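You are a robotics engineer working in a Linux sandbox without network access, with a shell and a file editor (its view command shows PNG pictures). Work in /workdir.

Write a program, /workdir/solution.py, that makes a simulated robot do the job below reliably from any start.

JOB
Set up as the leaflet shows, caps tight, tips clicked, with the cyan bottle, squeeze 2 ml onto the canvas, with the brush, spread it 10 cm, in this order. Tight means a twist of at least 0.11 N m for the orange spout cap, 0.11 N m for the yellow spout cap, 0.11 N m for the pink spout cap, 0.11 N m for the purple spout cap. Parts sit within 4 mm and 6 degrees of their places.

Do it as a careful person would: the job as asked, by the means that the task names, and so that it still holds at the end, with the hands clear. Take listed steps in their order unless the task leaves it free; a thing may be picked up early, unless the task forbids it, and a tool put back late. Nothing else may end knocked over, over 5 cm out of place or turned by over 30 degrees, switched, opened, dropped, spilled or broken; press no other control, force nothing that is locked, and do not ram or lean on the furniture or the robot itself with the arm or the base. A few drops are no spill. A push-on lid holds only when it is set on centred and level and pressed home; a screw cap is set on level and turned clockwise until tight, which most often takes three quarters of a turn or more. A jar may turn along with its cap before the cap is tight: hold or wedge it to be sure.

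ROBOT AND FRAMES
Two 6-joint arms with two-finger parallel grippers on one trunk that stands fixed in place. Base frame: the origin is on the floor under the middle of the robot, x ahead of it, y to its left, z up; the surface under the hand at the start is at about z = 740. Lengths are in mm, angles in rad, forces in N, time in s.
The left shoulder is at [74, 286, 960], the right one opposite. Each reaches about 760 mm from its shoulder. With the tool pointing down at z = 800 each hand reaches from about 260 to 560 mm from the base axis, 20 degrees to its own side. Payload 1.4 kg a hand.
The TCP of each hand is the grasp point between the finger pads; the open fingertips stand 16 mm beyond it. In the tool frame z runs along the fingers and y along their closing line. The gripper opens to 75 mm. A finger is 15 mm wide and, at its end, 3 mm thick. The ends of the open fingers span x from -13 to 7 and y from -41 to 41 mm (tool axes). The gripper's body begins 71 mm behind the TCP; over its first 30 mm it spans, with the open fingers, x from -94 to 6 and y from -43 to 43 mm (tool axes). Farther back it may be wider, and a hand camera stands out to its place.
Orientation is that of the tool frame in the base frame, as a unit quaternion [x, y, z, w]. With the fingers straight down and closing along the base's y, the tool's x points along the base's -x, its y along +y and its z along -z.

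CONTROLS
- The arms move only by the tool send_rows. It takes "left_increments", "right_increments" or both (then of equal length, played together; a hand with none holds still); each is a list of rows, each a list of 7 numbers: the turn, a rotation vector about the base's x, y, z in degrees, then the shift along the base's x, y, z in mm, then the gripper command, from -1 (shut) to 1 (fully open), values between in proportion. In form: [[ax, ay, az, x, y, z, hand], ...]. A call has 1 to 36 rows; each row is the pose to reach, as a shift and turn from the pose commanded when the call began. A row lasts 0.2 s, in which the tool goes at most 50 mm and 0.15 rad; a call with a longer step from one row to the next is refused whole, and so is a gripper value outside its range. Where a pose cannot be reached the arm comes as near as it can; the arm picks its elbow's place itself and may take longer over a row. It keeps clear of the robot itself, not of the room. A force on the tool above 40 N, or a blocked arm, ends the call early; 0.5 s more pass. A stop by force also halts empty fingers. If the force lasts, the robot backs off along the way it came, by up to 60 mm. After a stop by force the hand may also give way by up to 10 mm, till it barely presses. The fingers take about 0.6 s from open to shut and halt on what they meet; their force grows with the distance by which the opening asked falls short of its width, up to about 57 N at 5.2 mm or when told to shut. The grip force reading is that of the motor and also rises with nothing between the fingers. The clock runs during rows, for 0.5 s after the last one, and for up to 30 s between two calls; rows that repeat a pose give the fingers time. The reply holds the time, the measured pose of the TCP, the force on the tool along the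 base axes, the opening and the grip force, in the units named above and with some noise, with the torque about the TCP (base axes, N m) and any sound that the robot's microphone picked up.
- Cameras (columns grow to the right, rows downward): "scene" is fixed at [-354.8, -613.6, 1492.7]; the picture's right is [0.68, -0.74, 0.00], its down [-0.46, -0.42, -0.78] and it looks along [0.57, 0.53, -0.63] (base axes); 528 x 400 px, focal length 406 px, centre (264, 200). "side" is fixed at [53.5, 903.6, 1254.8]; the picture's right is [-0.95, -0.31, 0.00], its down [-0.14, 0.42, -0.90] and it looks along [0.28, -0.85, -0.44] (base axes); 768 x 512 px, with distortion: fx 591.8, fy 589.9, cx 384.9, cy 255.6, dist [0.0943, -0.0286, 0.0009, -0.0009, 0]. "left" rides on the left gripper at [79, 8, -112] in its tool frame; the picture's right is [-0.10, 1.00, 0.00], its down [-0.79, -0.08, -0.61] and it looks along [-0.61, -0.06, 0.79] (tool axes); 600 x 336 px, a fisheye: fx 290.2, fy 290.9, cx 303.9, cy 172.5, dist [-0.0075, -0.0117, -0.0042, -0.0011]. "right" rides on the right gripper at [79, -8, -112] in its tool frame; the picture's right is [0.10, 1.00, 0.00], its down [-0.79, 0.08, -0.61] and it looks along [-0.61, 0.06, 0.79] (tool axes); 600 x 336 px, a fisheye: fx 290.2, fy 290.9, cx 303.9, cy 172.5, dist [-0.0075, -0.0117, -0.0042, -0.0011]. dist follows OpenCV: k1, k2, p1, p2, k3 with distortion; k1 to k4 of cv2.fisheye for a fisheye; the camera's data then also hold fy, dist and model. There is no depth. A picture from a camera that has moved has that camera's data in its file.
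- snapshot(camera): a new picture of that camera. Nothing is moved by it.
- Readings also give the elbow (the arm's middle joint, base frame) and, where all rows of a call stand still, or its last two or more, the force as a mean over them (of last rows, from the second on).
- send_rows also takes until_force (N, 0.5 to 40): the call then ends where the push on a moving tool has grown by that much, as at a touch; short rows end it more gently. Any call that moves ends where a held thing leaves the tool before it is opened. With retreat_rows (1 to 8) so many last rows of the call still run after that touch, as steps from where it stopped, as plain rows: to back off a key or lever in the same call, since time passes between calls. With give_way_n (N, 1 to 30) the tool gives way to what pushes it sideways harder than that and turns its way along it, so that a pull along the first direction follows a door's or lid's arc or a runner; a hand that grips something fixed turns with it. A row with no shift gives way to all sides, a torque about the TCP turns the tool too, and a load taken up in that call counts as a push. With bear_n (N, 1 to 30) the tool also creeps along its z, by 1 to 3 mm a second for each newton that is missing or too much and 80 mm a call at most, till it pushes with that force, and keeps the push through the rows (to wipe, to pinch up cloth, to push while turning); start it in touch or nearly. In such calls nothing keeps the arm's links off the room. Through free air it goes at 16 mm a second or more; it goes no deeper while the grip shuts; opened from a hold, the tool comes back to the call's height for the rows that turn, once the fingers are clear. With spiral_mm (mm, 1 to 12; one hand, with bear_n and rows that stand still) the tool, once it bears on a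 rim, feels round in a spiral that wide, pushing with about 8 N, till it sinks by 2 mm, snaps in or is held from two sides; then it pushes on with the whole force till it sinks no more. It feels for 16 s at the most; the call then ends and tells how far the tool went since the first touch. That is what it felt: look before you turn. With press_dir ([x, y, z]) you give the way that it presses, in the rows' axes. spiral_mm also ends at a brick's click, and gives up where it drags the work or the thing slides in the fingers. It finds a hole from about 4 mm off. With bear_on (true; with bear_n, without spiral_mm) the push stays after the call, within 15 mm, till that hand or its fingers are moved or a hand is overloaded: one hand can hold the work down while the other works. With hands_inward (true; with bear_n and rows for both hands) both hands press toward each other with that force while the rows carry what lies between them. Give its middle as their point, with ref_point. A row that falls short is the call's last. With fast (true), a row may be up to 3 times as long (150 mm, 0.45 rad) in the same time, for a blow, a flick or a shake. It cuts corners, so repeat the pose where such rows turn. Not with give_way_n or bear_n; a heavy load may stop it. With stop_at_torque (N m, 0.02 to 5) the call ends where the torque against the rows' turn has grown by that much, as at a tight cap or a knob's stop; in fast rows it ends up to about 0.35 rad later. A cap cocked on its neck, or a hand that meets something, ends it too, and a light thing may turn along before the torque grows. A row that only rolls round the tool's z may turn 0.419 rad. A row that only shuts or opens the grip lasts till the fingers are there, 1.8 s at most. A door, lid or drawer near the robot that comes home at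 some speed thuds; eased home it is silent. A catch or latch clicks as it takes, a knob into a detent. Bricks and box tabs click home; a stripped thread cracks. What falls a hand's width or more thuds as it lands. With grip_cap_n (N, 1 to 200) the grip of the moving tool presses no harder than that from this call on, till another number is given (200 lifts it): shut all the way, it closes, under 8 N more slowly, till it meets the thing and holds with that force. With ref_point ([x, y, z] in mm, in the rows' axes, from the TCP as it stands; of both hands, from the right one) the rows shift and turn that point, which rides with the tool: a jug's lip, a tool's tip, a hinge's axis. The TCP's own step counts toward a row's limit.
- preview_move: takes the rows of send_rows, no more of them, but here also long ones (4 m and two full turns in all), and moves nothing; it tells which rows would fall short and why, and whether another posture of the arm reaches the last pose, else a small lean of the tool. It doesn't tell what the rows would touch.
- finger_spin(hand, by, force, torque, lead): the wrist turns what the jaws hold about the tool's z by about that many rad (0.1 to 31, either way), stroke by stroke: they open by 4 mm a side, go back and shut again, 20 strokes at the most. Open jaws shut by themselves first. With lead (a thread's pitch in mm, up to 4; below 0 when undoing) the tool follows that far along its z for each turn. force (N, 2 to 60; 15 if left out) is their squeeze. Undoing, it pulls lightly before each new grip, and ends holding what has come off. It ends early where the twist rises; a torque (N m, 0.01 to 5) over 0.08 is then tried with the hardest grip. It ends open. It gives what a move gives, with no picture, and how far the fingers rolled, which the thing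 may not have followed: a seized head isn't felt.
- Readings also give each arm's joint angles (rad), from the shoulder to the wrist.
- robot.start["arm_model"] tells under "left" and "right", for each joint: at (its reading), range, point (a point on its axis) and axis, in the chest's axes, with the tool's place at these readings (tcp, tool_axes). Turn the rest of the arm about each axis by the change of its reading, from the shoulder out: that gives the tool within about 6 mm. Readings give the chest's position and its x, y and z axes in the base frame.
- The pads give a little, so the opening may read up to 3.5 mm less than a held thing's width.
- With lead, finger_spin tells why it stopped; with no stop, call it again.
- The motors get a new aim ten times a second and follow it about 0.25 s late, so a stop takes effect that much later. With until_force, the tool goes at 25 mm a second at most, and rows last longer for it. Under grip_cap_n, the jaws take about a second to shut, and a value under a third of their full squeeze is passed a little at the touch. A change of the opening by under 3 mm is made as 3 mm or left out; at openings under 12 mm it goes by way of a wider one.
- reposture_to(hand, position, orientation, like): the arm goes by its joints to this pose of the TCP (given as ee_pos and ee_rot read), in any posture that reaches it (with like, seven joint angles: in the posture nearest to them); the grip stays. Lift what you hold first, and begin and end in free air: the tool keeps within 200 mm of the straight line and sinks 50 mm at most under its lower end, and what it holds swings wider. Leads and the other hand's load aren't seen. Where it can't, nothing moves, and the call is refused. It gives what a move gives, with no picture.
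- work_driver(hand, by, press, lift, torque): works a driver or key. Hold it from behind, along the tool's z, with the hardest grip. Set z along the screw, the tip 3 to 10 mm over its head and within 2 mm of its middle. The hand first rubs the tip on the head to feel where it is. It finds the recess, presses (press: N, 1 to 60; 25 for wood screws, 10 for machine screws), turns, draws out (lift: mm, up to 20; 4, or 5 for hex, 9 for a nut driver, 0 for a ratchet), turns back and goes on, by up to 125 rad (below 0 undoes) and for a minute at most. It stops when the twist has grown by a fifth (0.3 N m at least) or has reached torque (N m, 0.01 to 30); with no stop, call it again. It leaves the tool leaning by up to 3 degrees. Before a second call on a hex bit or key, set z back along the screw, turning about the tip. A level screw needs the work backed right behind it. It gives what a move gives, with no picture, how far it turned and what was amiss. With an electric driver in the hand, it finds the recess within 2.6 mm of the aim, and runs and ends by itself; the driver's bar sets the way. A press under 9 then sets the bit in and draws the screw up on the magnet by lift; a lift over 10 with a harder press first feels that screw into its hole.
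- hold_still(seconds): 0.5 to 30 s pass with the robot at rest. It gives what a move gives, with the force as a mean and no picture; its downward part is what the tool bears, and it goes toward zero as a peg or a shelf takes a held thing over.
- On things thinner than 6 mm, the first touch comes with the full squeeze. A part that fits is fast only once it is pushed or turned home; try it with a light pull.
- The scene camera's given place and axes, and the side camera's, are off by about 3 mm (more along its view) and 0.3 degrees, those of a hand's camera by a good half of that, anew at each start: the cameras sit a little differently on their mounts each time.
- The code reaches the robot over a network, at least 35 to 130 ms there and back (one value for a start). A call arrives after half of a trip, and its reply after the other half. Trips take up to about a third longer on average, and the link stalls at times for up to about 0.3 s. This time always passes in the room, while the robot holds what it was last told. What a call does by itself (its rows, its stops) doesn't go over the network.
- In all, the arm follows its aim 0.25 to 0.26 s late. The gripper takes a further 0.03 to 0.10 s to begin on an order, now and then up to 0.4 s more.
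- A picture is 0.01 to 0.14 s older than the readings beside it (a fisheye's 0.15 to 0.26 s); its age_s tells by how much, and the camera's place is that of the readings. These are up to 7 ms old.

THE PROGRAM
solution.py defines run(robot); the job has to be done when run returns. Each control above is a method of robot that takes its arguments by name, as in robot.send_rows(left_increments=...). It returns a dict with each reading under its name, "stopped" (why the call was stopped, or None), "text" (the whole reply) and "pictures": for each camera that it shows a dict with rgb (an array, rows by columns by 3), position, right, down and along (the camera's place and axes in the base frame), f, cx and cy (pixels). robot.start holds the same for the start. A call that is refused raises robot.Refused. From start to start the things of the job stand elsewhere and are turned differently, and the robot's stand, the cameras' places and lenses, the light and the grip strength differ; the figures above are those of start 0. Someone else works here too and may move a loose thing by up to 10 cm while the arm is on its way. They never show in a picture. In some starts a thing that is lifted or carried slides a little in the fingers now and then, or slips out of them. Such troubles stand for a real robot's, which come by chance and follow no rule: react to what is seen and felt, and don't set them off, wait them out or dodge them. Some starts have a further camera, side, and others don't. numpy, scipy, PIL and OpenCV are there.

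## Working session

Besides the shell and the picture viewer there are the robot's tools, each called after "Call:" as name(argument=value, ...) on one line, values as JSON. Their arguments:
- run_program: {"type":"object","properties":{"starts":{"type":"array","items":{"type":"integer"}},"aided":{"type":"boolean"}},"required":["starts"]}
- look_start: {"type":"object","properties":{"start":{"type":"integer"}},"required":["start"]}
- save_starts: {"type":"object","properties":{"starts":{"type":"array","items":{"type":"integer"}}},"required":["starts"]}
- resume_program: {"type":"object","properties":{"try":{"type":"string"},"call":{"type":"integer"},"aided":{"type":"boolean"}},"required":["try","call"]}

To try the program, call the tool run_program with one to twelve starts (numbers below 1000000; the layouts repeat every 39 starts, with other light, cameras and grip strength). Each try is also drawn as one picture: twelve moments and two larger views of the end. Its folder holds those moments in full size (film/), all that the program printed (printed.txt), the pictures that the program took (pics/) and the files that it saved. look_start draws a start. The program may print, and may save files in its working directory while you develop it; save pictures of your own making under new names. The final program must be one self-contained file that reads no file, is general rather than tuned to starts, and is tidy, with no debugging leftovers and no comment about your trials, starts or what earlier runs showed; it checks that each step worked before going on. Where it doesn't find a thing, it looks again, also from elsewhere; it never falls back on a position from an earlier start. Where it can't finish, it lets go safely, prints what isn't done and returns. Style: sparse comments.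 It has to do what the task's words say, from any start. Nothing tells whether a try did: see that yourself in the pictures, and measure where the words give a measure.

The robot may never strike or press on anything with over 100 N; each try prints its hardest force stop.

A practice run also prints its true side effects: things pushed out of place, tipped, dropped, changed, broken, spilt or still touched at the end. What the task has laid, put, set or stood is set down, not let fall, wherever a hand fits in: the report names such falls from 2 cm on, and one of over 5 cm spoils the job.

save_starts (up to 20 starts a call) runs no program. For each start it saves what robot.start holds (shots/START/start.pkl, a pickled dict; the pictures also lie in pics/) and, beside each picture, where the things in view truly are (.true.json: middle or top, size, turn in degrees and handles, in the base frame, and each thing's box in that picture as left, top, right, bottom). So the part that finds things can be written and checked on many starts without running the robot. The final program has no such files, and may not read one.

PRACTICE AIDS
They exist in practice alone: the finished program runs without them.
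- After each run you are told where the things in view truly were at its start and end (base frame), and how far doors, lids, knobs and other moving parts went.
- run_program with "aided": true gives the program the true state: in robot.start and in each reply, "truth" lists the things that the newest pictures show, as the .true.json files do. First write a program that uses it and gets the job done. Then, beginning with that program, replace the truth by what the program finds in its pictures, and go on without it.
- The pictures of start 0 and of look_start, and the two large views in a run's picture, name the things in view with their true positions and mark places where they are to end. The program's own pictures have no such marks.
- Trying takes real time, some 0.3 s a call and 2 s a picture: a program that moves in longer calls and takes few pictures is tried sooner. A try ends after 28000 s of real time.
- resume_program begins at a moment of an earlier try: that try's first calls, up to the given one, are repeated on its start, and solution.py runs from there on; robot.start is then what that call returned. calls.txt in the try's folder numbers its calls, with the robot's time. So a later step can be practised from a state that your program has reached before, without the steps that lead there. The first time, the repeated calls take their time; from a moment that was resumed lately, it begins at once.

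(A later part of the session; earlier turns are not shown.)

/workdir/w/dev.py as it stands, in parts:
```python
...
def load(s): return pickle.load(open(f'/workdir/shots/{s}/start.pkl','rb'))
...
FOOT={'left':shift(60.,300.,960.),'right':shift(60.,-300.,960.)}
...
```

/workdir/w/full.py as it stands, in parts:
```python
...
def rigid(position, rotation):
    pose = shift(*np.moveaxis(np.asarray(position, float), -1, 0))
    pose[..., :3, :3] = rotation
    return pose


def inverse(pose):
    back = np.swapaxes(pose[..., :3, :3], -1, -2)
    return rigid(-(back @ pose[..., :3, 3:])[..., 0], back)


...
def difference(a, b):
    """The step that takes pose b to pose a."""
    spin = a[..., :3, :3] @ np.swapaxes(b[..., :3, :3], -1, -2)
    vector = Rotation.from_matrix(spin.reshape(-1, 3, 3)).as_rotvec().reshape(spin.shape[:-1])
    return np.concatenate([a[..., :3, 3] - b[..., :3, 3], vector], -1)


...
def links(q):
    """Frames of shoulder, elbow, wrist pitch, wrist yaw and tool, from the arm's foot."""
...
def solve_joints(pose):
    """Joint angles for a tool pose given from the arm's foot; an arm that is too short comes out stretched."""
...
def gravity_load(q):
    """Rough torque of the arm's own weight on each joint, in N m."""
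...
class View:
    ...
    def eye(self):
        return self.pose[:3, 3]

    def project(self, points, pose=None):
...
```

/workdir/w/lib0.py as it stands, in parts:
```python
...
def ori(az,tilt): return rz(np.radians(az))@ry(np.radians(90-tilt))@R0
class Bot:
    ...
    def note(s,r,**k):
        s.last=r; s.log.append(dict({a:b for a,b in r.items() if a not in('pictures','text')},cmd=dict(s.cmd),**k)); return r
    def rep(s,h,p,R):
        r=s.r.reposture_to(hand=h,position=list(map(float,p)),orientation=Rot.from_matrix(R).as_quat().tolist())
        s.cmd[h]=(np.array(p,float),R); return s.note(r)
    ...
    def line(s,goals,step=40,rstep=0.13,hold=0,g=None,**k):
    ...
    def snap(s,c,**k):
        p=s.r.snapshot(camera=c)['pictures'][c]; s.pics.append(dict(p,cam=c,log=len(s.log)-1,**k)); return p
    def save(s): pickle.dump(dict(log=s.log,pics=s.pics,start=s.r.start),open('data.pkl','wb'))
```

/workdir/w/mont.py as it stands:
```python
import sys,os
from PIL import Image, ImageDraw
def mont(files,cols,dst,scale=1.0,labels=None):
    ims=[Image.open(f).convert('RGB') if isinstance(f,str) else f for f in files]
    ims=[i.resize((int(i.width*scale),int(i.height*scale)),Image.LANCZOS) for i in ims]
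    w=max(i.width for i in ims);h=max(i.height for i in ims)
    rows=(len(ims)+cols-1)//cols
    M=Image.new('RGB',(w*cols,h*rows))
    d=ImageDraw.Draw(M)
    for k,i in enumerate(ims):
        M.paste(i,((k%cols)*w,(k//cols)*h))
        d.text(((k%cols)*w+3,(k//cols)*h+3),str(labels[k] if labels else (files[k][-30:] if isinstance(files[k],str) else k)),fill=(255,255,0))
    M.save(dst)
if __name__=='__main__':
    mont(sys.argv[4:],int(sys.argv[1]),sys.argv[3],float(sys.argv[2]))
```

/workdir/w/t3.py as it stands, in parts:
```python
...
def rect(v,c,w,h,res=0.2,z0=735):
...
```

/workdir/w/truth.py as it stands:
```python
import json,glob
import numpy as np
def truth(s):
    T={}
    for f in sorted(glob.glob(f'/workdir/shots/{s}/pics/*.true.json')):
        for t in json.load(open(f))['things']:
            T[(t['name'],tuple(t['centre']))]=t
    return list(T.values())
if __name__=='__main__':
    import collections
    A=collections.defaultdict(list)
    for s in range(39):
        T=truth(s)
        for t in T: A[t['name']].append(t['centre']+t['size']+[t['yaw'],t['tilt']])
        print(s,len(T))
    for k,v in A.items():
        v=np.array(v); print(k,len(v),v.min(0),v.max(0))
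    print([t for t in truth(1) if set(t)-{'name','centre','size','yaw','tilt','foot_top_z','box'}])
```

View /workdir/w/a.png

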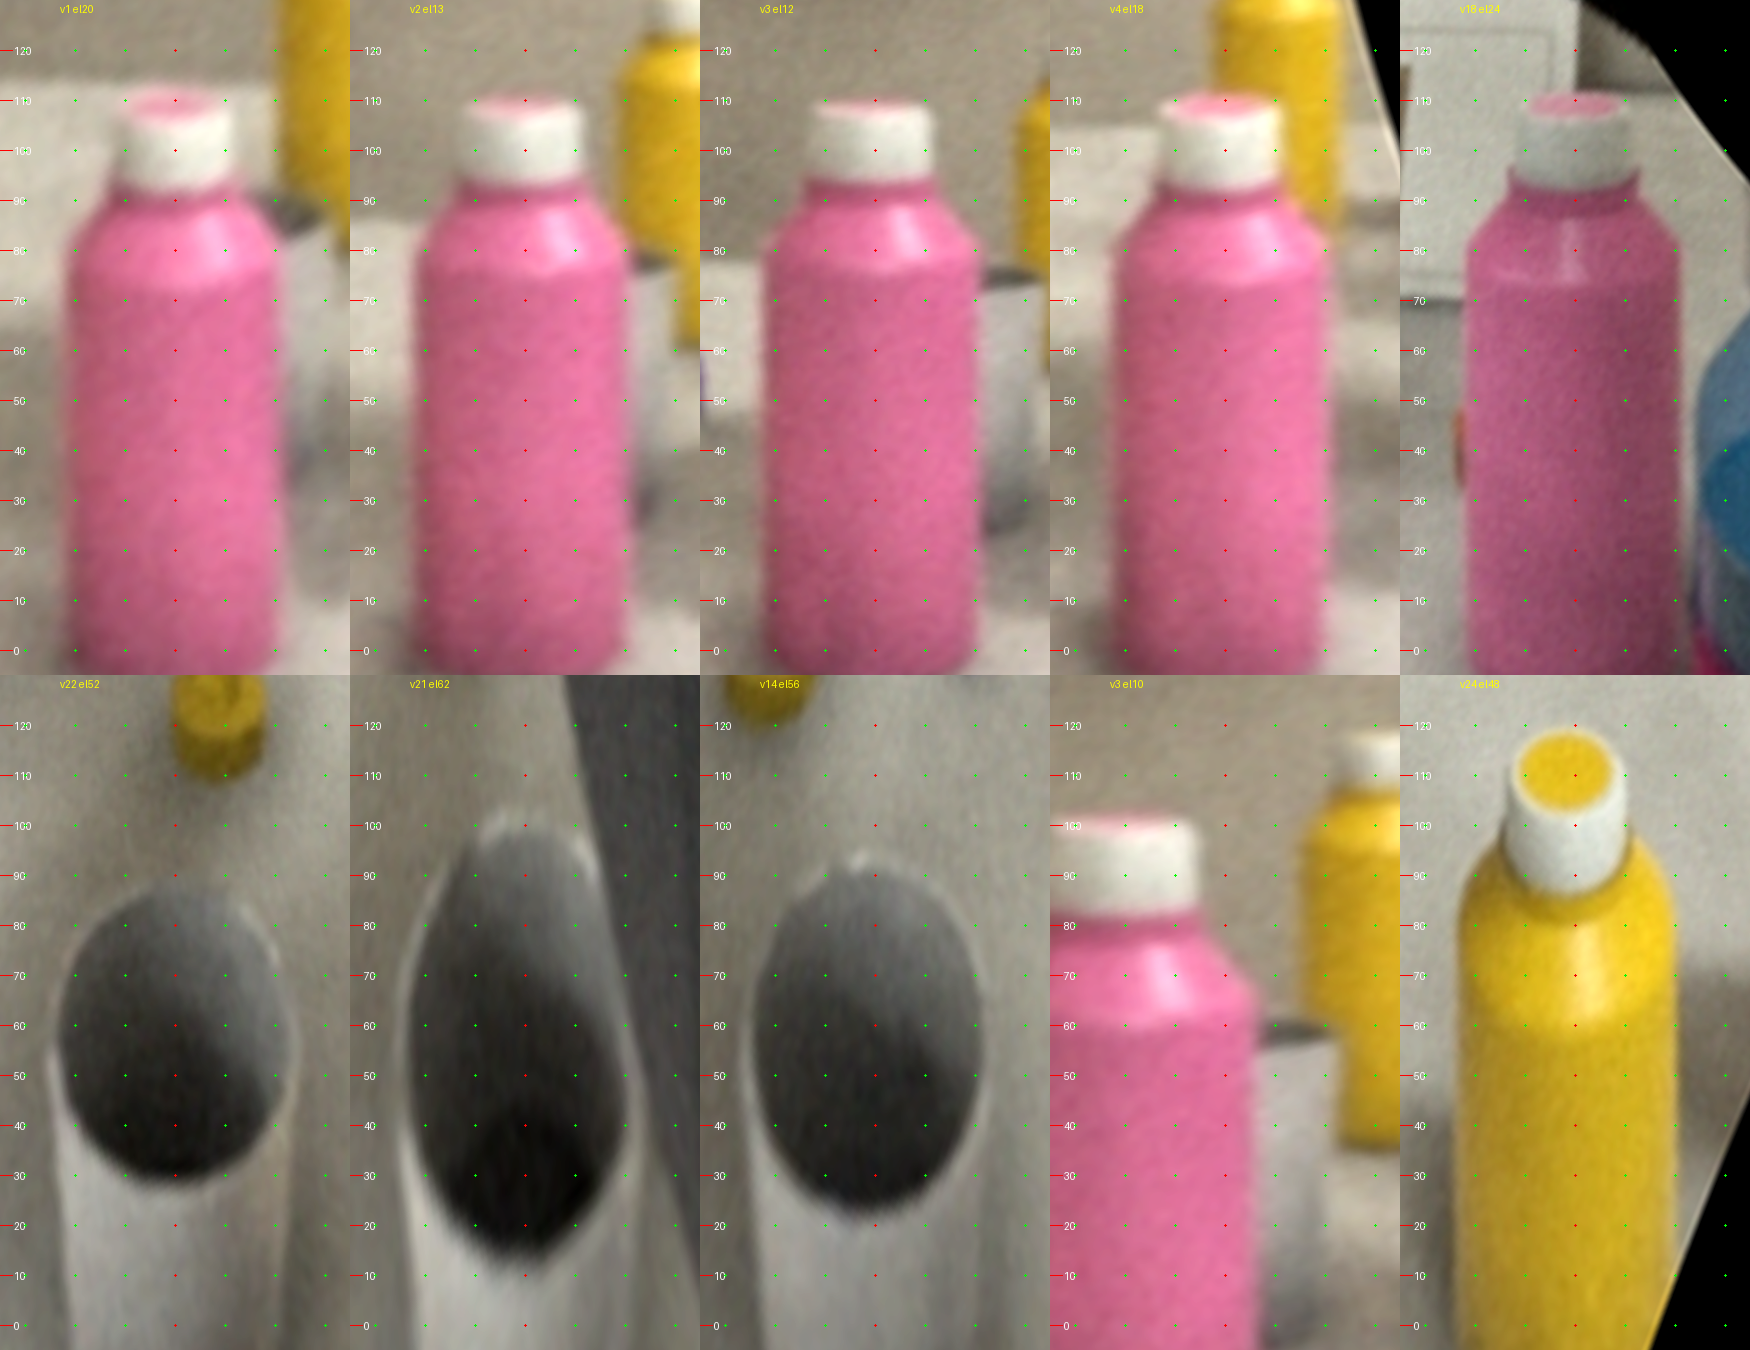

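View /workdir/w/b.png

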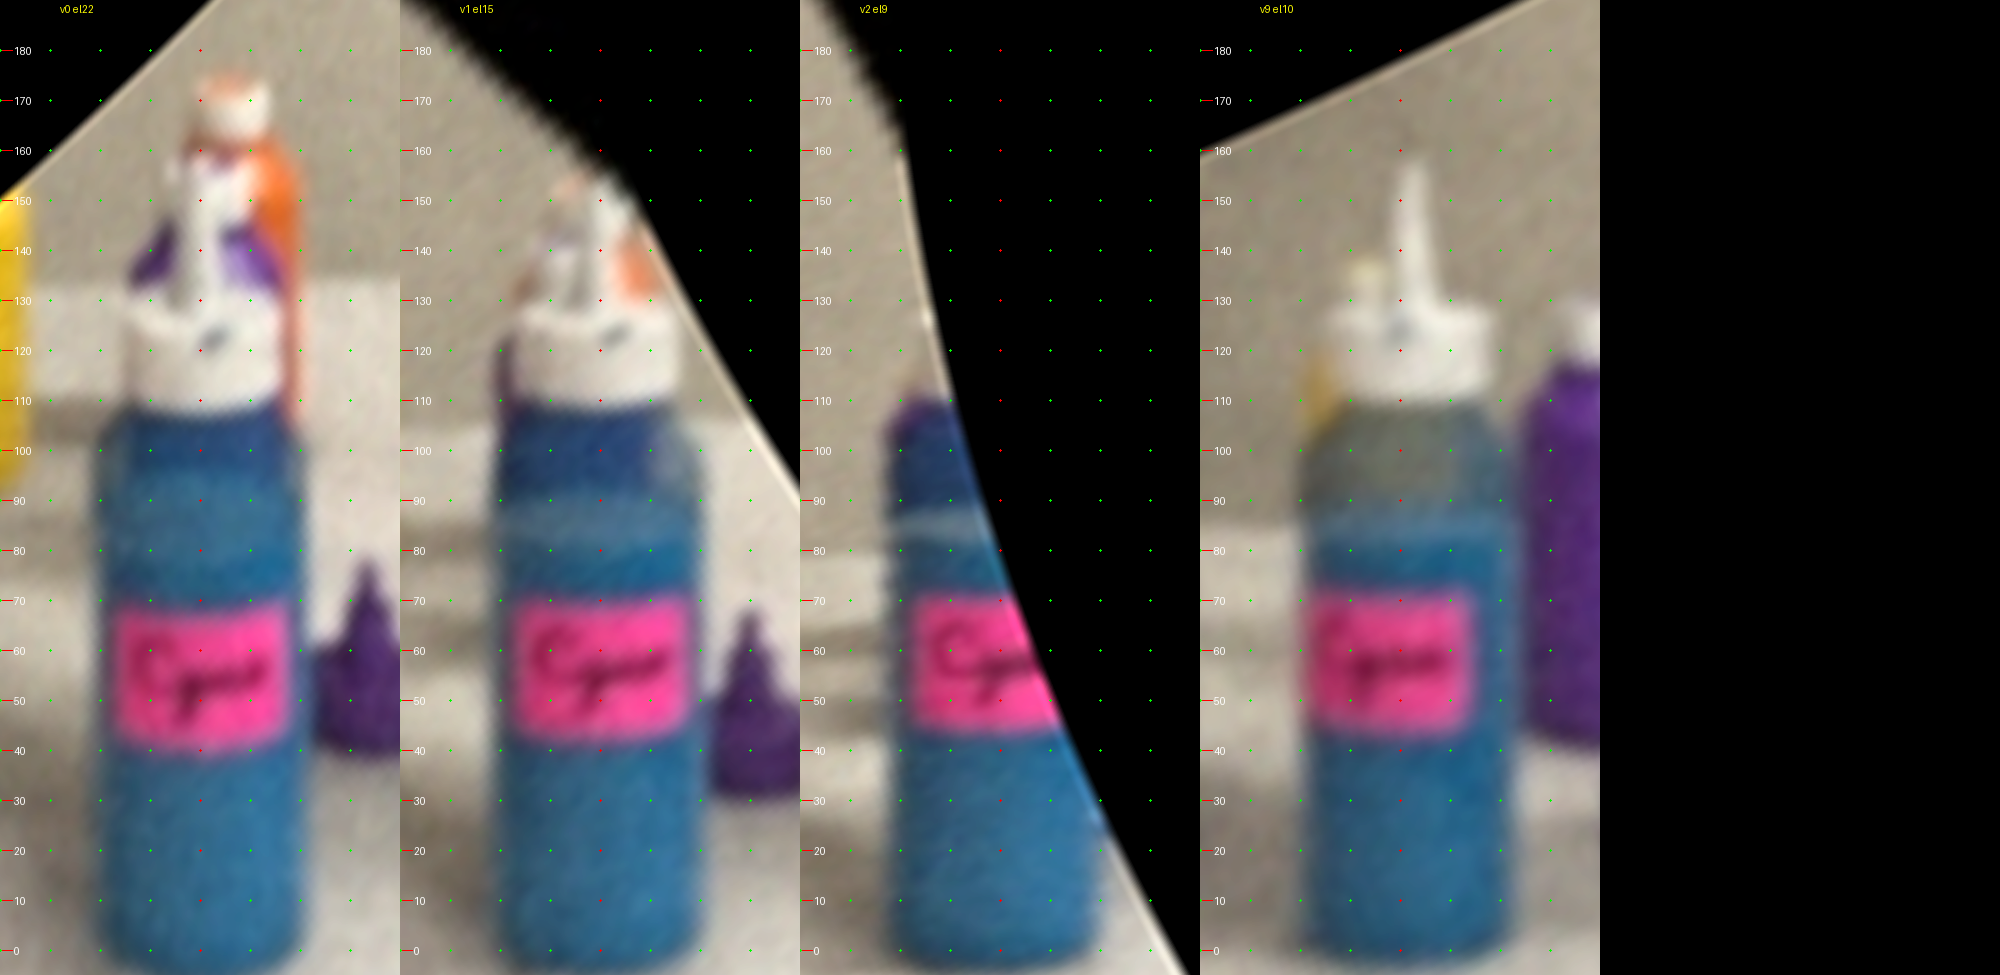

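```bash
cd /workdir/w; cat > t4.py <<'E'
from t3 import *
def top(v,c,w,h,z,res=0.25,yaw=0):
    us=np.arange(-w,w,res); vs=np.arange(h,-h,-res)
    ex=np.array([np.cos(yaw),np.sin(yaw),0]); ey=np.array([-np.sin(yaw),np.cos(yaw),0])
    P=np.r_[c[:2],z]+us[None,:,None]*ex+vs[:,None,None]*ey
    px=v.project(P).astype(np.float32)
    im=cv2.remap(v.rgb,px[...,0],px[...,1],cv2.INTER_CUBIC)
    im=Image.fromarray(np.clip(im*1.4,0,255).astype(np.uint8)); D=ImageDraw.Draw(im)
    for u in range(-int(w)//10*10,int(w),10):
        D.text(((u+w)/res-5,2),str(u),fill=(255,255,255))
        for t in range(-int(h)//10*10,int(h),10): D.ellipse([((u+w)/res-1,(h-t)/res-1),((u+w)/res+1,(h-t)/res+1)],fill=(0,255,0) if u*t else (255,0,0))
    D.text((5,20),f'v{v.i} z{z} eye {(v.eye-np.r_[c[:2],z])@np.c_[ex,ey,[0,0,1]]}',fill=(255,255,0))
    return im
if __name__=='__main__':
    R=[t for t in truth(0) if 'riser' in t['name']]
    ims=[rect(VV[i],R[k]['centre'],40,85,0.2,z0=720) for i,k in ((9,1),(9,2),(10,2),(19,2),(15,2))]
    ims+=[top(VV[i],R[k]['centre'],40,40,800,0.2,R[k]['yaw']*DEG) for i,k in ((9,1),(9,2),(8,1),(10,2))]
    ims+=[top(VV[22],(340,-277),40,40,868,0.2)]
    mont(ims,5,'a.png',1,['']*20)
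    ims=[top(VV[i],(262,90),130,45,z,0.2,np.pi/2) for i,z in ((8,750),(6,750),(5,750),(9,750))]
    mont(ims,1,'b.png',1,['']*20)
E
python t4.py
```

```text
(no output)
```

View /workdir/w/a.png

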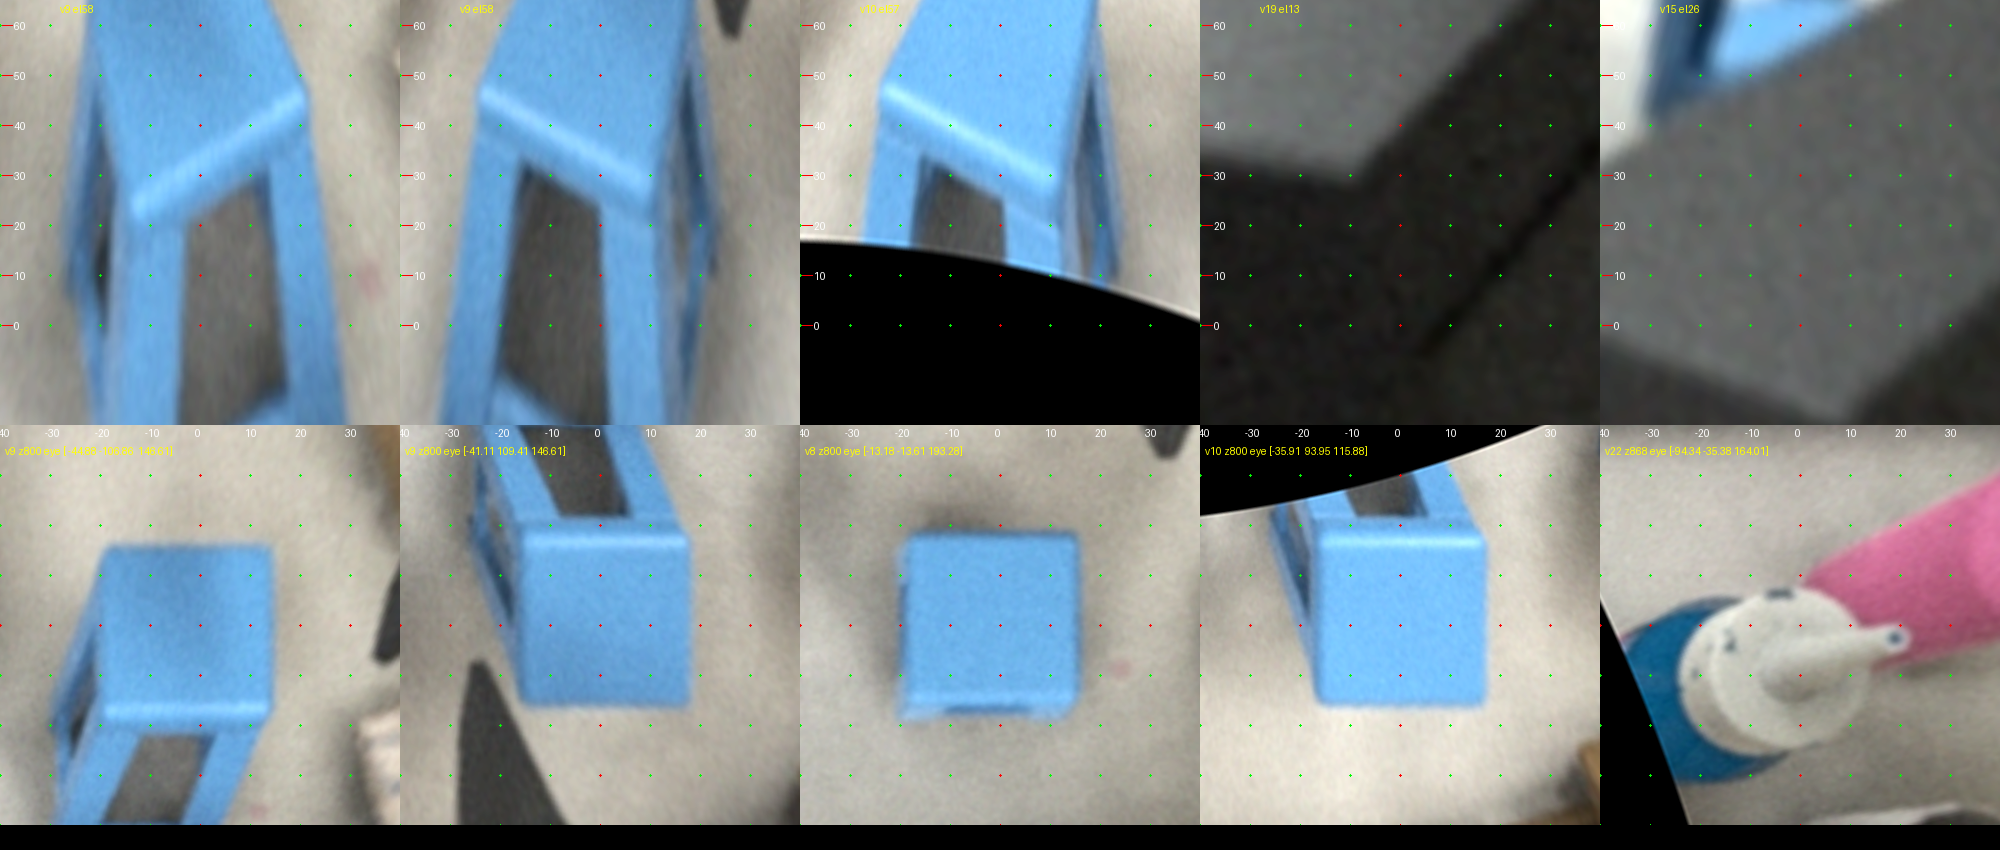

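View /workdir/w/b.png

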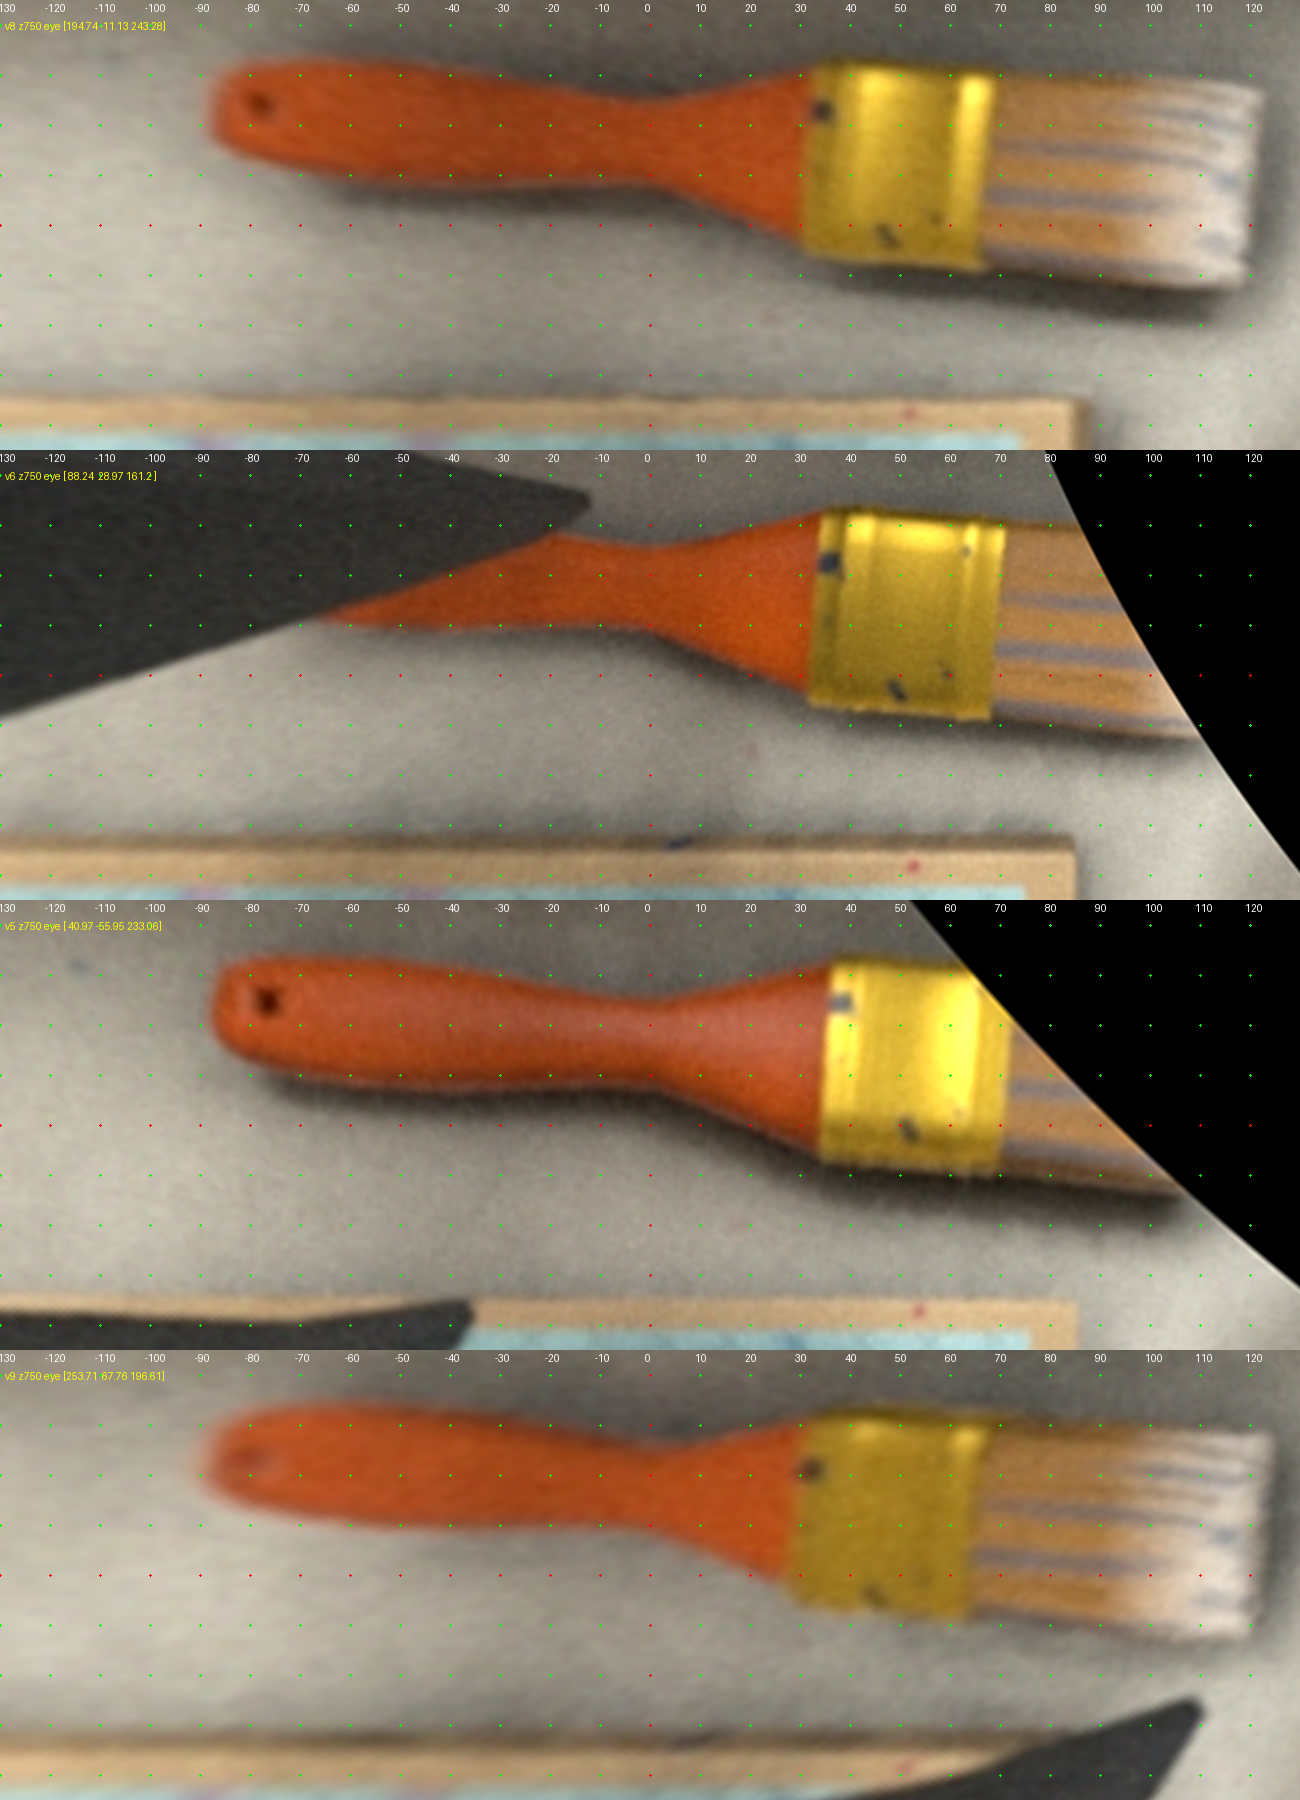

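```bash
cd /workdir/w; cat > t5.py <<'E'
from dev import *
import collections
names=collections.Counter(t['name'] for s in range(39) for t in truth(s)); print(names)
def canon(h,q):
    s={'left':1,'right':-1}[h]; return np.array([-s*q[0],q[1],q[3],q[4],s*(q[5]-np.pi/2),-s*q[6]])
def jac(q):
    P=links(q+np.vstack([np.zeros(6),np.eye(6)*1e-5]))[-1]; J=difference(P[1:],P[0]).T/1e-5; J[:3]/=1000; return J
rows=[]
for run in ['004_start0','004_start1','004_start2','005_start0']:
    D=pickle.load(open(f'/workdir/runs/{run}/data.pkl','rb')); prev={}
    for L in D['log']:
        for h in FOOT:
            qc=solve_joints(inverse(FOOT[h])@rigid(*L['cmd'][h]))
            q=solve_joints(inverse(FOOT[h])@rigid(L[h+'_ee_pos'],Rotation.from_quat(L[h+'_ee_rot']).as_matrix()))
            if h in prev and np.abs(qc-prev[h]).max()>1e-3 and 'kw' in L:
                tau=jac(q).T@np.r_[L[h+'_ft_force'],L[h+'_wrist_torque']]
                rows.append((run,h,qc-q,tau,qc-prev[h],gravity_load(q),q))
            prev[h]=qc
pickle.dump(rows,open('lag.pkl','wb'))
import cv2
W=400; ims=[]
for j in range(6):
  for mode in range(2):
    im=Image.new('RGB',(W,300),(255,255,255)); d=ImageDraw.Draw(im)
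    for run,h,e,tau,dq,g,q in rows:
        col={'004_start0':(255,0,0),'004_start1':(0,150,0),'004_start2':(0,0,255),'005_start0':(255,128,0)}[run]
        x,y=(e[j]*1e4,-tau[j]*(100 if j<3 else 300)) if mode==0 else (np.sign(dq[j])*np.sqrt(abs(dq[j]))*200,-e[j]*1e4)
        d.ellipse([W/2+x-2,150+y-2,W/2+x+2,150+y+2],fill=col if h=='left' else None,outline=col)
    d.line([(0,150),(W,150)],fill=0); d.line([(W/2,0),(W/2,300)],fill=0); d.text((3,13),f'J{j+1} '+('tau vs lag (100px=10mrad)' if mode==0 else 'lag vs move'),fill=0)
    ims.append(im)
mont(ims,4,'a.png',1,['']*20)
E
python t5.py
```

```text
Counter({'stool riser': 156, 'canvas': 39, 'short orange bottle': 39, 'short yellow bottle': 39, 'short pink bottle': 39, 'short purple bottle': 39, 'small drip cup': 39, 'orange spout cap': 39, 'orange spout tip': 39, 'yellow spout cap': 39, 'pink spout cap': 39, 'yellow spout tip': 38, 'pink spout tip': 37, 'purple spout cap': 3})
```

View /workdir/w/a.png

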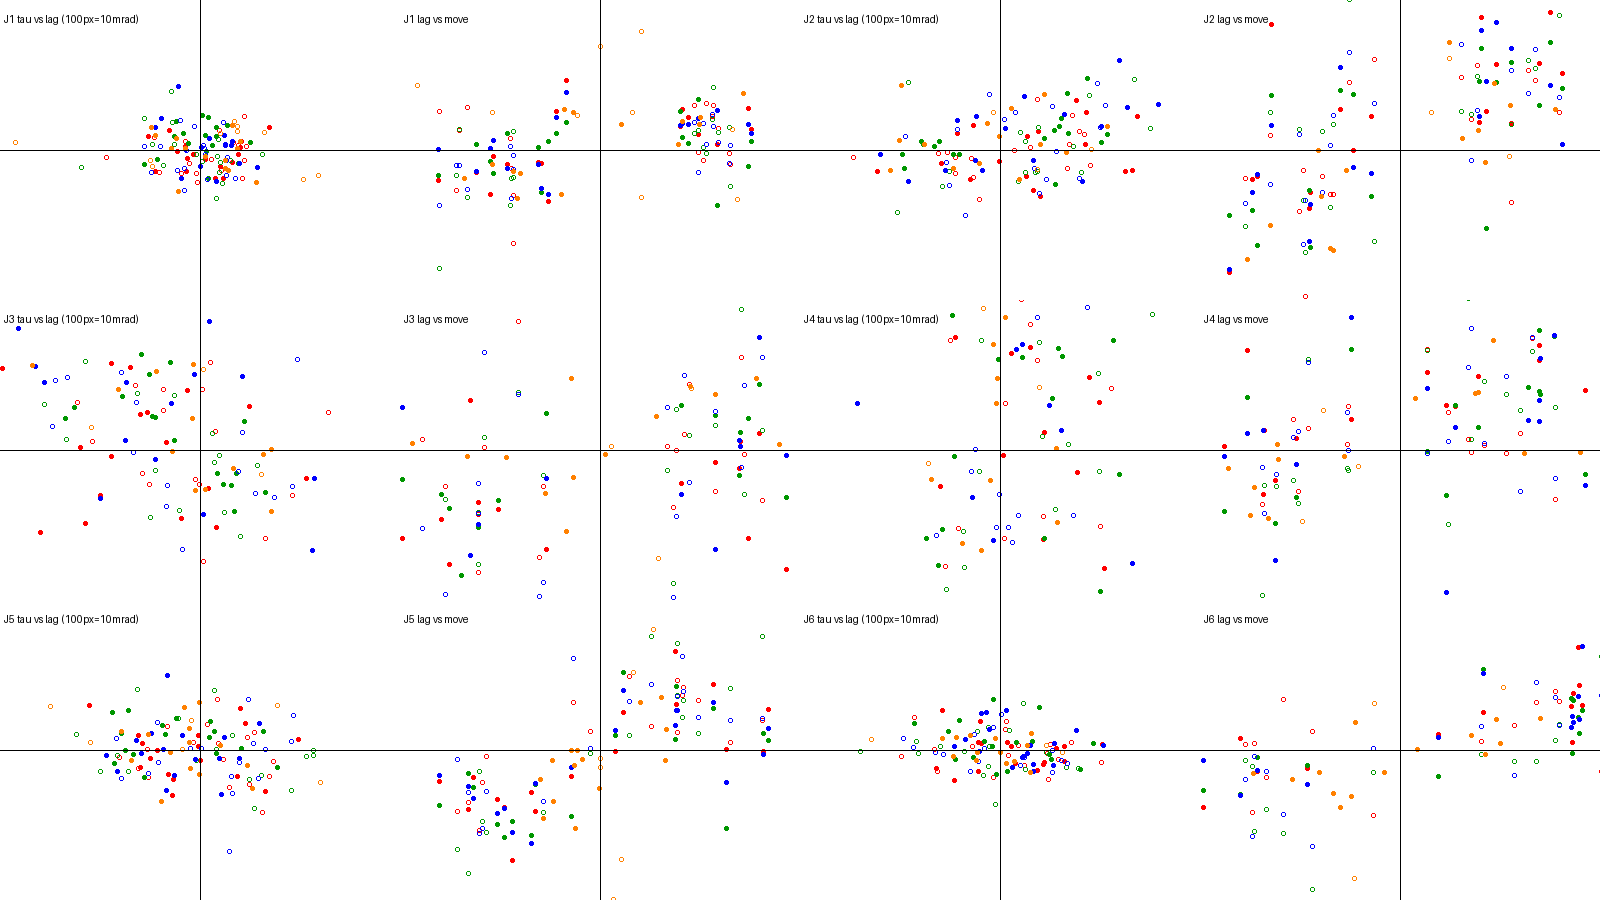

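```bash
cd /workdir/w; cat > exp3.py <<'E'
def run(robot):
    b=Bot(robot); h='right'
    def st(d,tag,hold=2,**k):
        p,R=b.cmd[h]; r=b.line({h:(p+np.array(d,float),R)},hold=hold,**k); b.log[-1]['tag']=tag; b.log[-1]['text']=r['text']; return r
    try:
        b.rep('left',[330,330,1000],ori(0,0)); b.rep(h,[330,-300,1000],ori(0,0))
        b.line({h:(np.array([380,0,950.]),ori(40,0))},hold=2,g=-1); b.snap(h)
        b.line({h:(np.array([380,0,830.]),ori(40,0))},hold=2); b.snap(h)
        for i in range(3):
            r=b.note(robot.hold_still(seconds=1.0),tag='still')
        for ax in range(3):
            for s in [1]*4+[-1]*8+[1]*4: st(np.eye(3)[ax]*s*1.0,f'small{ax}')
        for ax in range(3):
            for s in [10,-10]: 
                st(np.eye(3)[ax]*s,f'ten{ax}',hold=0); b.note(robot.hold_still(seconds=1.0),tag='still')
        st([0,0,-35],'down'); b.snap(h)
        for i in range(14): 
            r=st([0,0,-4],'press')
            if abs(r[h+'_ft_force'][2])>28: break
        b.snap(h)
        b.note(robot.hold_still(seconds=2.0),tag='still')
        for k in range(i+1): st([0,0,4],'unpress')
        st([0,0,-45],'until',step=3,hold=0,until_force=4); b.note(robot.hold_still(seconds=1.0),tag='still')
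        st([0,0,0],'zero')
        st([0,0,0],'bear',hold=10,bear_n=10); st([0,0,0],'zero')
        st([0,0,30],'up'); st([0,0,0],'zero')
        b.rep(h,[380,0,900],ori(40,0))
        b.line({h:(np.array([380,0,800.]),ori(40,50))},hold=2); b.snap(h)
        for i in range(22): 
            r=st([0,0,-4],'press2')
            if abs(r[h+'_ft_force'][2])>28: break
        b.snap(h)
        b.rep(h,[380,0,900],ori(40,0)) if False else st([0,0,100],'up')
        b.line({h:(np.array([380,-10,900.]),ori(40,0))},hold=2)
        b.line({h:(np.array([450,-10,783.]),ori(40,10))},hold=2); b.snap(h)
        for i in range(16):
            r=st([4,0,0],'side')
            if abs(r[h+'_ft_force'][0])>22: break
        b.snap(h); st([-30,0,60],'up'); b.snap('side')
    finally:
        b.save()
E
cat lib0.py exp3.py > ../solution.py
```

```text
(no output)
```

Call:
run_program(starts=[0])

```text
start 0: the program ran to its end; ended at 194 s after 157 calls; force stops 1, the hardest at 40 N; side effects: none; picture: runs/006_start0/film.png
truly, at the start (base frame, mm): stool riser middle [231.0, 431.0, 770.0], turned -58.0 degrees; stool riser middle [282.0, 268.0, 770.0], turned -108.0 degrees; stool riser middle [311.0, 349.0, 770.0], turned 72.0 degrees; stool riser middle [321.0, 455.0, 770.0], turned 154.0 degrees; canvas middle [460.0, 335.0, 799.0], turned -90.0 degrees; short orange bottle middle [313.0, -545.0, 795.0], turned -40.0 degrees; short yellow bottle middle [398.0, -519.0, 795.0], turned -51.0 degrees; short pink bottle middle [431.0, -245.0, 795.0], turned 34.0 degrees; short purple bottle middle [326.0, -455.0, 795.0], turned -96.0 degrees; small drip cup middle [424.0, -338.0, 770.0], turned 16.0 degrees; orange spout cap middle [219.0, -121.0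, 760.0], turned 81.0 degrees; orange spout tip middle [492.0, -219.0, 749.0], turned 100.0 degrees; yellow spout cap middle [542.0, -370.0, 760.0], turned 168.0 degrees; yellow spout tip middle [536.0, -257.0, 749.0], turned 67.0 degrees; pink spout cap middle [241.0, -281.0, 760.0], turned 160.0 degrees; pink spout tip middle [220.0, -212.0, 749.0], turned -64.0 degrees
truly, at the end (base frame, mm): stool riser middle [231.0, 431.0, 770.0], turned -58.0 degrees; stool riser middle [282.0, 268.0, 770.0], turned -108.0 degrees; stool riser middle [311.0, 349.0, 770.0], turned 72.0 degrees; stool riser middle [321.0, 455.0, 770.0], turned 154.0 degrees; canvas middle [460.0, 335.0, 799.0], turned -90.0 degrees; short orange bottle middle [313.0, -545.0, 795.0], turned -40.0 degrees; short yellow bottle middle [398.0, -519.0, 795.0], turned -51.0 degrees; short pink bottle middle [431.0, -245.0, 795.0], turned 34.0 degrees; short purple bottle middle [326.0, -455.0, 795.0], turned -96.0 degrees; small drip cup middle [424.0, -338.0, 770.0], turned 16.0 degrees; orange spout cap middle [219.0, -121.0, 760.0], turned 81.0 degrees; orange spout tip middle [492.0, -219.0, 749.0], turned 100.0 degrees; yellow spout cap middle [542.0, -370.0, 760.0], turned 168.0 degrees; yellow spout tip middle [536.0, -257.0, 749.0], turned 67.0 degrees; pink spout cap middle [241.0, -281.0, 760.0], turned 160.0 degrees; pink spout tip middle [220.0, -212.0, 749.0], turned -64.0 degrees
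STOP stopped in row 5 (right hand): the force on the tool changed by as much as was asked; the commanded pose now lies on the row's line, as far along as the tool got
STOP stopped in row 3 (right hand): the force on the tool passed its limit at 40 N (the readings are from after the stop); the commanded pose is now the measured one
```

```bash
cd /workdir/w; cat > t6.py <<'E'
from dev import *
D=pickle.load(open('/workdir/runs/006_start0/data.pkl','rb')); h='right'
def canon(h,q):
    s={'left':1,'right':-1}[h]; return np.array([-s*q[0],q[1],q[3],q[4],s*(q[5]-np.pi/2),-s*q[6]])
np.set_printoptions(precision=1,suppress=True,linewidth=200)
print(D['log'][5]['right_ee_pos'],D['log'][5]['right_ee_rot'],D['log'][5]['right_joint angles'],D['pics'][0]['position'],D['pics'][0]['right'])
f=lambda v,w=6,p=1:''.join(f'{x:{w}.{p}f}' for x in v)
for i,L in enumerate(D['log'][:71]):
    qc=solve_joints(inverse(FOOT[h])@rigid(*L['cmd'][h])); q=canon(h,L[h+'_joint angles'])
    print(i,L.get('tag','')[:6].ljust(6),f(L['cmd'][h][0],5,0),'|',f(np.array(L[h+'_ee_pos'])-L['cmd'][h][0],5),'|',f((qc-q)*1000,4,0),'|',f(L.get(h+'_mean force',L[h+'_ft_force']),5))
E
python t6.py
```

```text
[375.1, -27.4, 835.0] [-0.309, 0.951, 0.003, 0.004] [0.705, 0.824, 0.0, 1.241, 1.066, 1.569, 0.075] [ 315.5  -81.8 1066.9] [-0.7  0.7  0. ]
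0          345 -307  963 |   0.1  0.2  0.1 |   -1  -1   0   1   1  -1 |   1.2  0.7  0.3
1          330 -300 1000 |   0.1  0.3 -2.2 |   -2  -4  -3   2   0   2 |  -2.6 -1.1 -2.6
2          380    0  950 |  -4.5-27.5  4.5 |   45 304-558 269  -2 -25 |  -3.2 -2.7 -1.2
3          380    0  830 |  -4.8-27.3  5.2 |   43 123-199  89  -2 -25 |   1.3  1.1  0.9
4 still    380    0  830 |  -4.8-27.4  5.1 |   43 123-201  89  -2 -25 |   0.3  0.1  0.5
5 still    380    0  830 |  -4.9-27.4  5.0 |   43 123-201  89  -2 -25 |   0.2  0.3  0.5
6 still    380    0  830 |  -4.9-27.4  5.0 |   43 123-201  89  -2 -25 |   0.3  0.0  0.6
7 small0   381    0  830 |  -5.7-27.7  4.0 |   44 121-204  91  -2 -24 |  -2.5 -2.2  0.4
8 small0   382    0  830 |  -5.5-26.9  3.8 |   42 121-204  94  -2 -26 |  -3.1 -2.8 -0.1
9 small0   383    0  830 |  -5.2-26.7  3.9 |   42 122-207  95  -2 -26 |  -4.1 -2.9 -0.6
10 small0   384    0  830 |  -6.1-26.7  3.9 |   41 126-214  99  -2 -28 |  -2.0 -1.0  0.1
11 small0   383    0  830 |  -5.1-26.7  3.9 |   42 122-207  95  -2 -26 |  -1.8 -1.2 -0.3
12 small0   382    0  830 |  -4.4-26.4  4.0 |   42 118-199  92  -2 -25 |  -0.6 -0.3 -0.1
13 small0   381    0  830 |  -3.6-26.4  3.8 |   44 114-192  89  -2 -24 |   1.2  1.2  0.2
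14 small0   380    0  830 |  -4.6-27.3  2.5 |   43 111-192  85  -2 -23 |   3.1  2.1  0.3
15 small0   379    0  830 |  -4.8-27.7  1.4 |   45 107-190  84  -2 -22 |   2.7  1.9  0.0
16 small0   378    0  830 |  -5.4-29.0  0.2 |   46 105-192  83  -2 -20 |   3.1  1.8 -0.0
17 small0   377    0  830 |  -4.4-29.0  0.3 |   47 101-185  80  -2 -19 |   1.8  1.1 -0.2
18 small0   376    0  830 |  -4.1-28.3  0.1 |   45  98-178  76  -2 -19 |   2.0  1.4 -0.2
19 small0   377    0  830 |  -4.8-28.7  0.2 |   45 101-185  80  -2 -21 |   1.3  1.1 -0.4
20 small0   378    0  830 |  -5.5-29.2  0.1 |   46 105-194  84  -2 -22 |  -0.6 -0.1 -0.4
21 small0   379    0  830 |  -4.4-27.9  1.6 |   45 109-192  87  -2 -22 |  -2.1 -1.7 -0.2
22 small0   380    0  830 |  -5.4-27.9  1.6 |   43 113-199  90  -2 -23 |  -0.9 -0.8 -0.8
23 small1   380    1  830 |  -3.8-27.1  3.6 |   45 116-196  90  -2 -21 |  -3.7 -2.5 -0.3
24 small1   380    2  830 |  -3.7-27.1  4.0 |   44 118-198  91  -2 -22 |  -2.9 -2.9 -0.2
25 small1   380    3  830 |  -3.0-26.8  4.7 |   44 119-196  92  -2 -20 |  -1.9 -1.8  0.3
26 small1   380    4  830 |  -3.2-27.0  4.3 |   45 120-200  93  -2 -21 |  -3.6 -3.7 -0.2
27 small1   380    3  830 |  -3.1-26.5  4.0 |   44 116-193  90  -2 -22 |   1.5  1.6  0.1
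28 small1   380    2  830 |  -4.5-27.6  2.0 |   44 113-195  88  -2 -22 |   0.5  0.5 -0.1
29 small1   380    1  830 |  -6.1-28.0  0.6 |   43 109-197  86  -2 -23 |   3.8  3.2 -0.2
30 small1   380    0  830 |  -5.9-27.4  0.6 |   43 106-190  83  -2 -25 |  -0.3 -0.1 -0.6
31 small1   380   -1  830 |  -6.7-27.4  0.0 |   42 103-191  82  -2 -27 |   2.4  2.3 -0.5
32 small1   380   -2  830 |  -6.7-26.4  0.0 |   40  99-184  79  -2 -28 |   1.4  1.6 -0.3
33 small1   380   -3  830 |  -6.7-26.6  0.5 |   41 100-184  78  -2 -28 |   1.5  1.8 -0.3
34 small1   380   -4  830 |  -6.5-27.8 -0.2 |   42 102-187  78  -2 -24 |   1.8  2.0 -0.6
35 small1   380   -3  830 |  -6.8-28.4 -0.2 |   42 105-194  81  -2 -25 |  -0.6 -0.4 -0.4
36 small1   380   -2  830 |  -6.4-27.9  0.8 |   42 108-195  84  -2 -23 |   0.6 -0.1  0.0
37 small1   380   -1  830 |  -5.9-28.6  1.4 |   45 112-198  87  -2 -22 |  -2.0 -1.8 -0.3
38 small1   380    0  830 |  -4.8-27.9  2.4 |   45 114-199  90  -2 -20 |  -2.1 -1.9 -0.2
39 small2   380    0  831 |  -5.1-27.9  1.6 |   45 115-201  92  -2 -20 |  -0.5 -0.7 -0.6
40 small2   380    0  832 |  -5.1-27.7  1.8 |   43 112-199  90  -2 -20 |  -1.9 -1.8 -1.1
41 small2   380    0  833 |  -4.4-28.1  1.4 |   45 113-199  92  -2 -20 |  -1.3 -1.0 -1.0
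42 small2   380    0  834 |  -4.4-28.1  0.5 |   45 112-202  95  -2 -20 |  -0.7 -0.4 -0.4
43 small2   380    0  833 |  -4.3-27.7  1.6 |   45 113-197  92  -2 -20 |  -1.6 -2.2  0.0
44 small2   380    0  832 |  -4.3-27.3  2.5 |   45 114-195  89  -2 -20 |  -2.3 -1.9 -0.0
45 small2   380    0  831 |  -4.1-27.2  3.4 |   45 115-192  86  -2 -20 |   1.7  1.4  0.5
46 small2   380    0  830 |  -4.6-27.5  3.8 |   45 114-192  83  -2 -20 |  -2.1 -2.0  0.3
47 small2   380    0  829 |  -3.8-27.2  4.7 |   45 114-190  84  -2 -20 |   1.0  0.5  0.6
48 small2   380    0  828 |  -4.3-27.2  4.6 |   45 114-190  83  -2 -20 |   0.5 -0.1  0.4
49 small2   380    0  827 |  -4.0-27.2  5.4 |   45 113-187  81  -2 -20 |   0.0 -0.4  0.7
50 small2   380    0  826 |  -3.7-27.4  5.3 |   45 112-185  79  -2 -20 |  -1.0 -0.9  0.5
51 small2   380    0  827 |  -3.7-27.4  4.3 |   45 111-187  83  -2 -20 |  -0.7 -0.3  0.3
52 small2   380    0  828 |  -4.2-27.2  3.5 |   45 112-190  84  -2 -22 |  -1.0 -1.2 -0.7
53 small2   380    0  829 |  -4.0-27.4  2.7 |   45 111-192  86  -2 -20 |  -1.1 -1.0 -0.6
54 small2   380    0  830 |  -4.2-27.0  2.1 |   45 111-192  87  -2 -22 |  -0.9 -1.0 -0.8
55 ten0     390    0  830 |  -5.2-25.9  4.4 |   41 126-213  99  -2 -25 |  -5.0 -3.7 -1.2
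56 still    390    0  830 |  -4.8-25.4  4.4 |   39 124-210  99  -2 -25 |  -2.6 -1.8 -0.1
57 ten0     380    0  830 |  -5.1-29.9 -1.8 |   48  99-190  80  -2 -18 |   4.0  2.6 -0.9
58 still    380    0  830 |  -5.3-30.1 -2.0 |   48  99-190  80  -2 -18 |   1.8  1.3 -0.5
59 ten1     380   10  830 |  -3.2-26.7  6.1 |   44 131-212  99  -2 -21 |  -3.8 -3.8  0.6
60 still    380   10  830 |  -2.8-26.5  6.2 |   44 132-212 101  -2 -21 |  -1.8 -1.8  0.2
61 ten1     380    0  830 |  -8.5-27.7 -2.3 |   38 101-194  82  -2 -27 |   3.6  3.4 -0.5
62 still    380    0  830 |  -8.3-28.2 -2.6 |   39  99-194  80  -2 -27 |   1.3  1.2 -0.5
63 ten2     380    0  840 |  -7.5-27.0 -2.0 |   39 107-207  94  -2 -27 |  -0.1 -0.2 -1.0
64 still    380    0  840 |  -7.3-26.9 -2.2 |   39 107-207  95  -2 -27 |   0.1  0.3 -0.8
65 ten2     380    0  830 |  -5.6-25.6  4.2 |   39 114-190  85  -2 -27 |  -1.5 -0.5  0.3
66 still    380    0  830 |  -5.7-25.7  4.4 |   39 114-190  83  -2 -27 |  -0.1  0.4  0.5
67 down     380    0  795 |  -4.7-25.8  5.2 |   41 106-177  77  -2 -25 |  -0.8 -0.3  1.2
68 press    380    0  791 |  -4.9-25.9  6.1 |   41 110-180  77  -2 -27 |  -1.2 -0.6  0.8
69 press    380    0  787 |  -5.0-25.5  6.7 |   41 111-180  78  -2 -27 |  -1.5 -0.9  1.0
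70 press    380    0  783 |  -4.7-25.8  6.0 |   41 110-180  81  -2 -25 |   1.1  1.1  0.9
```

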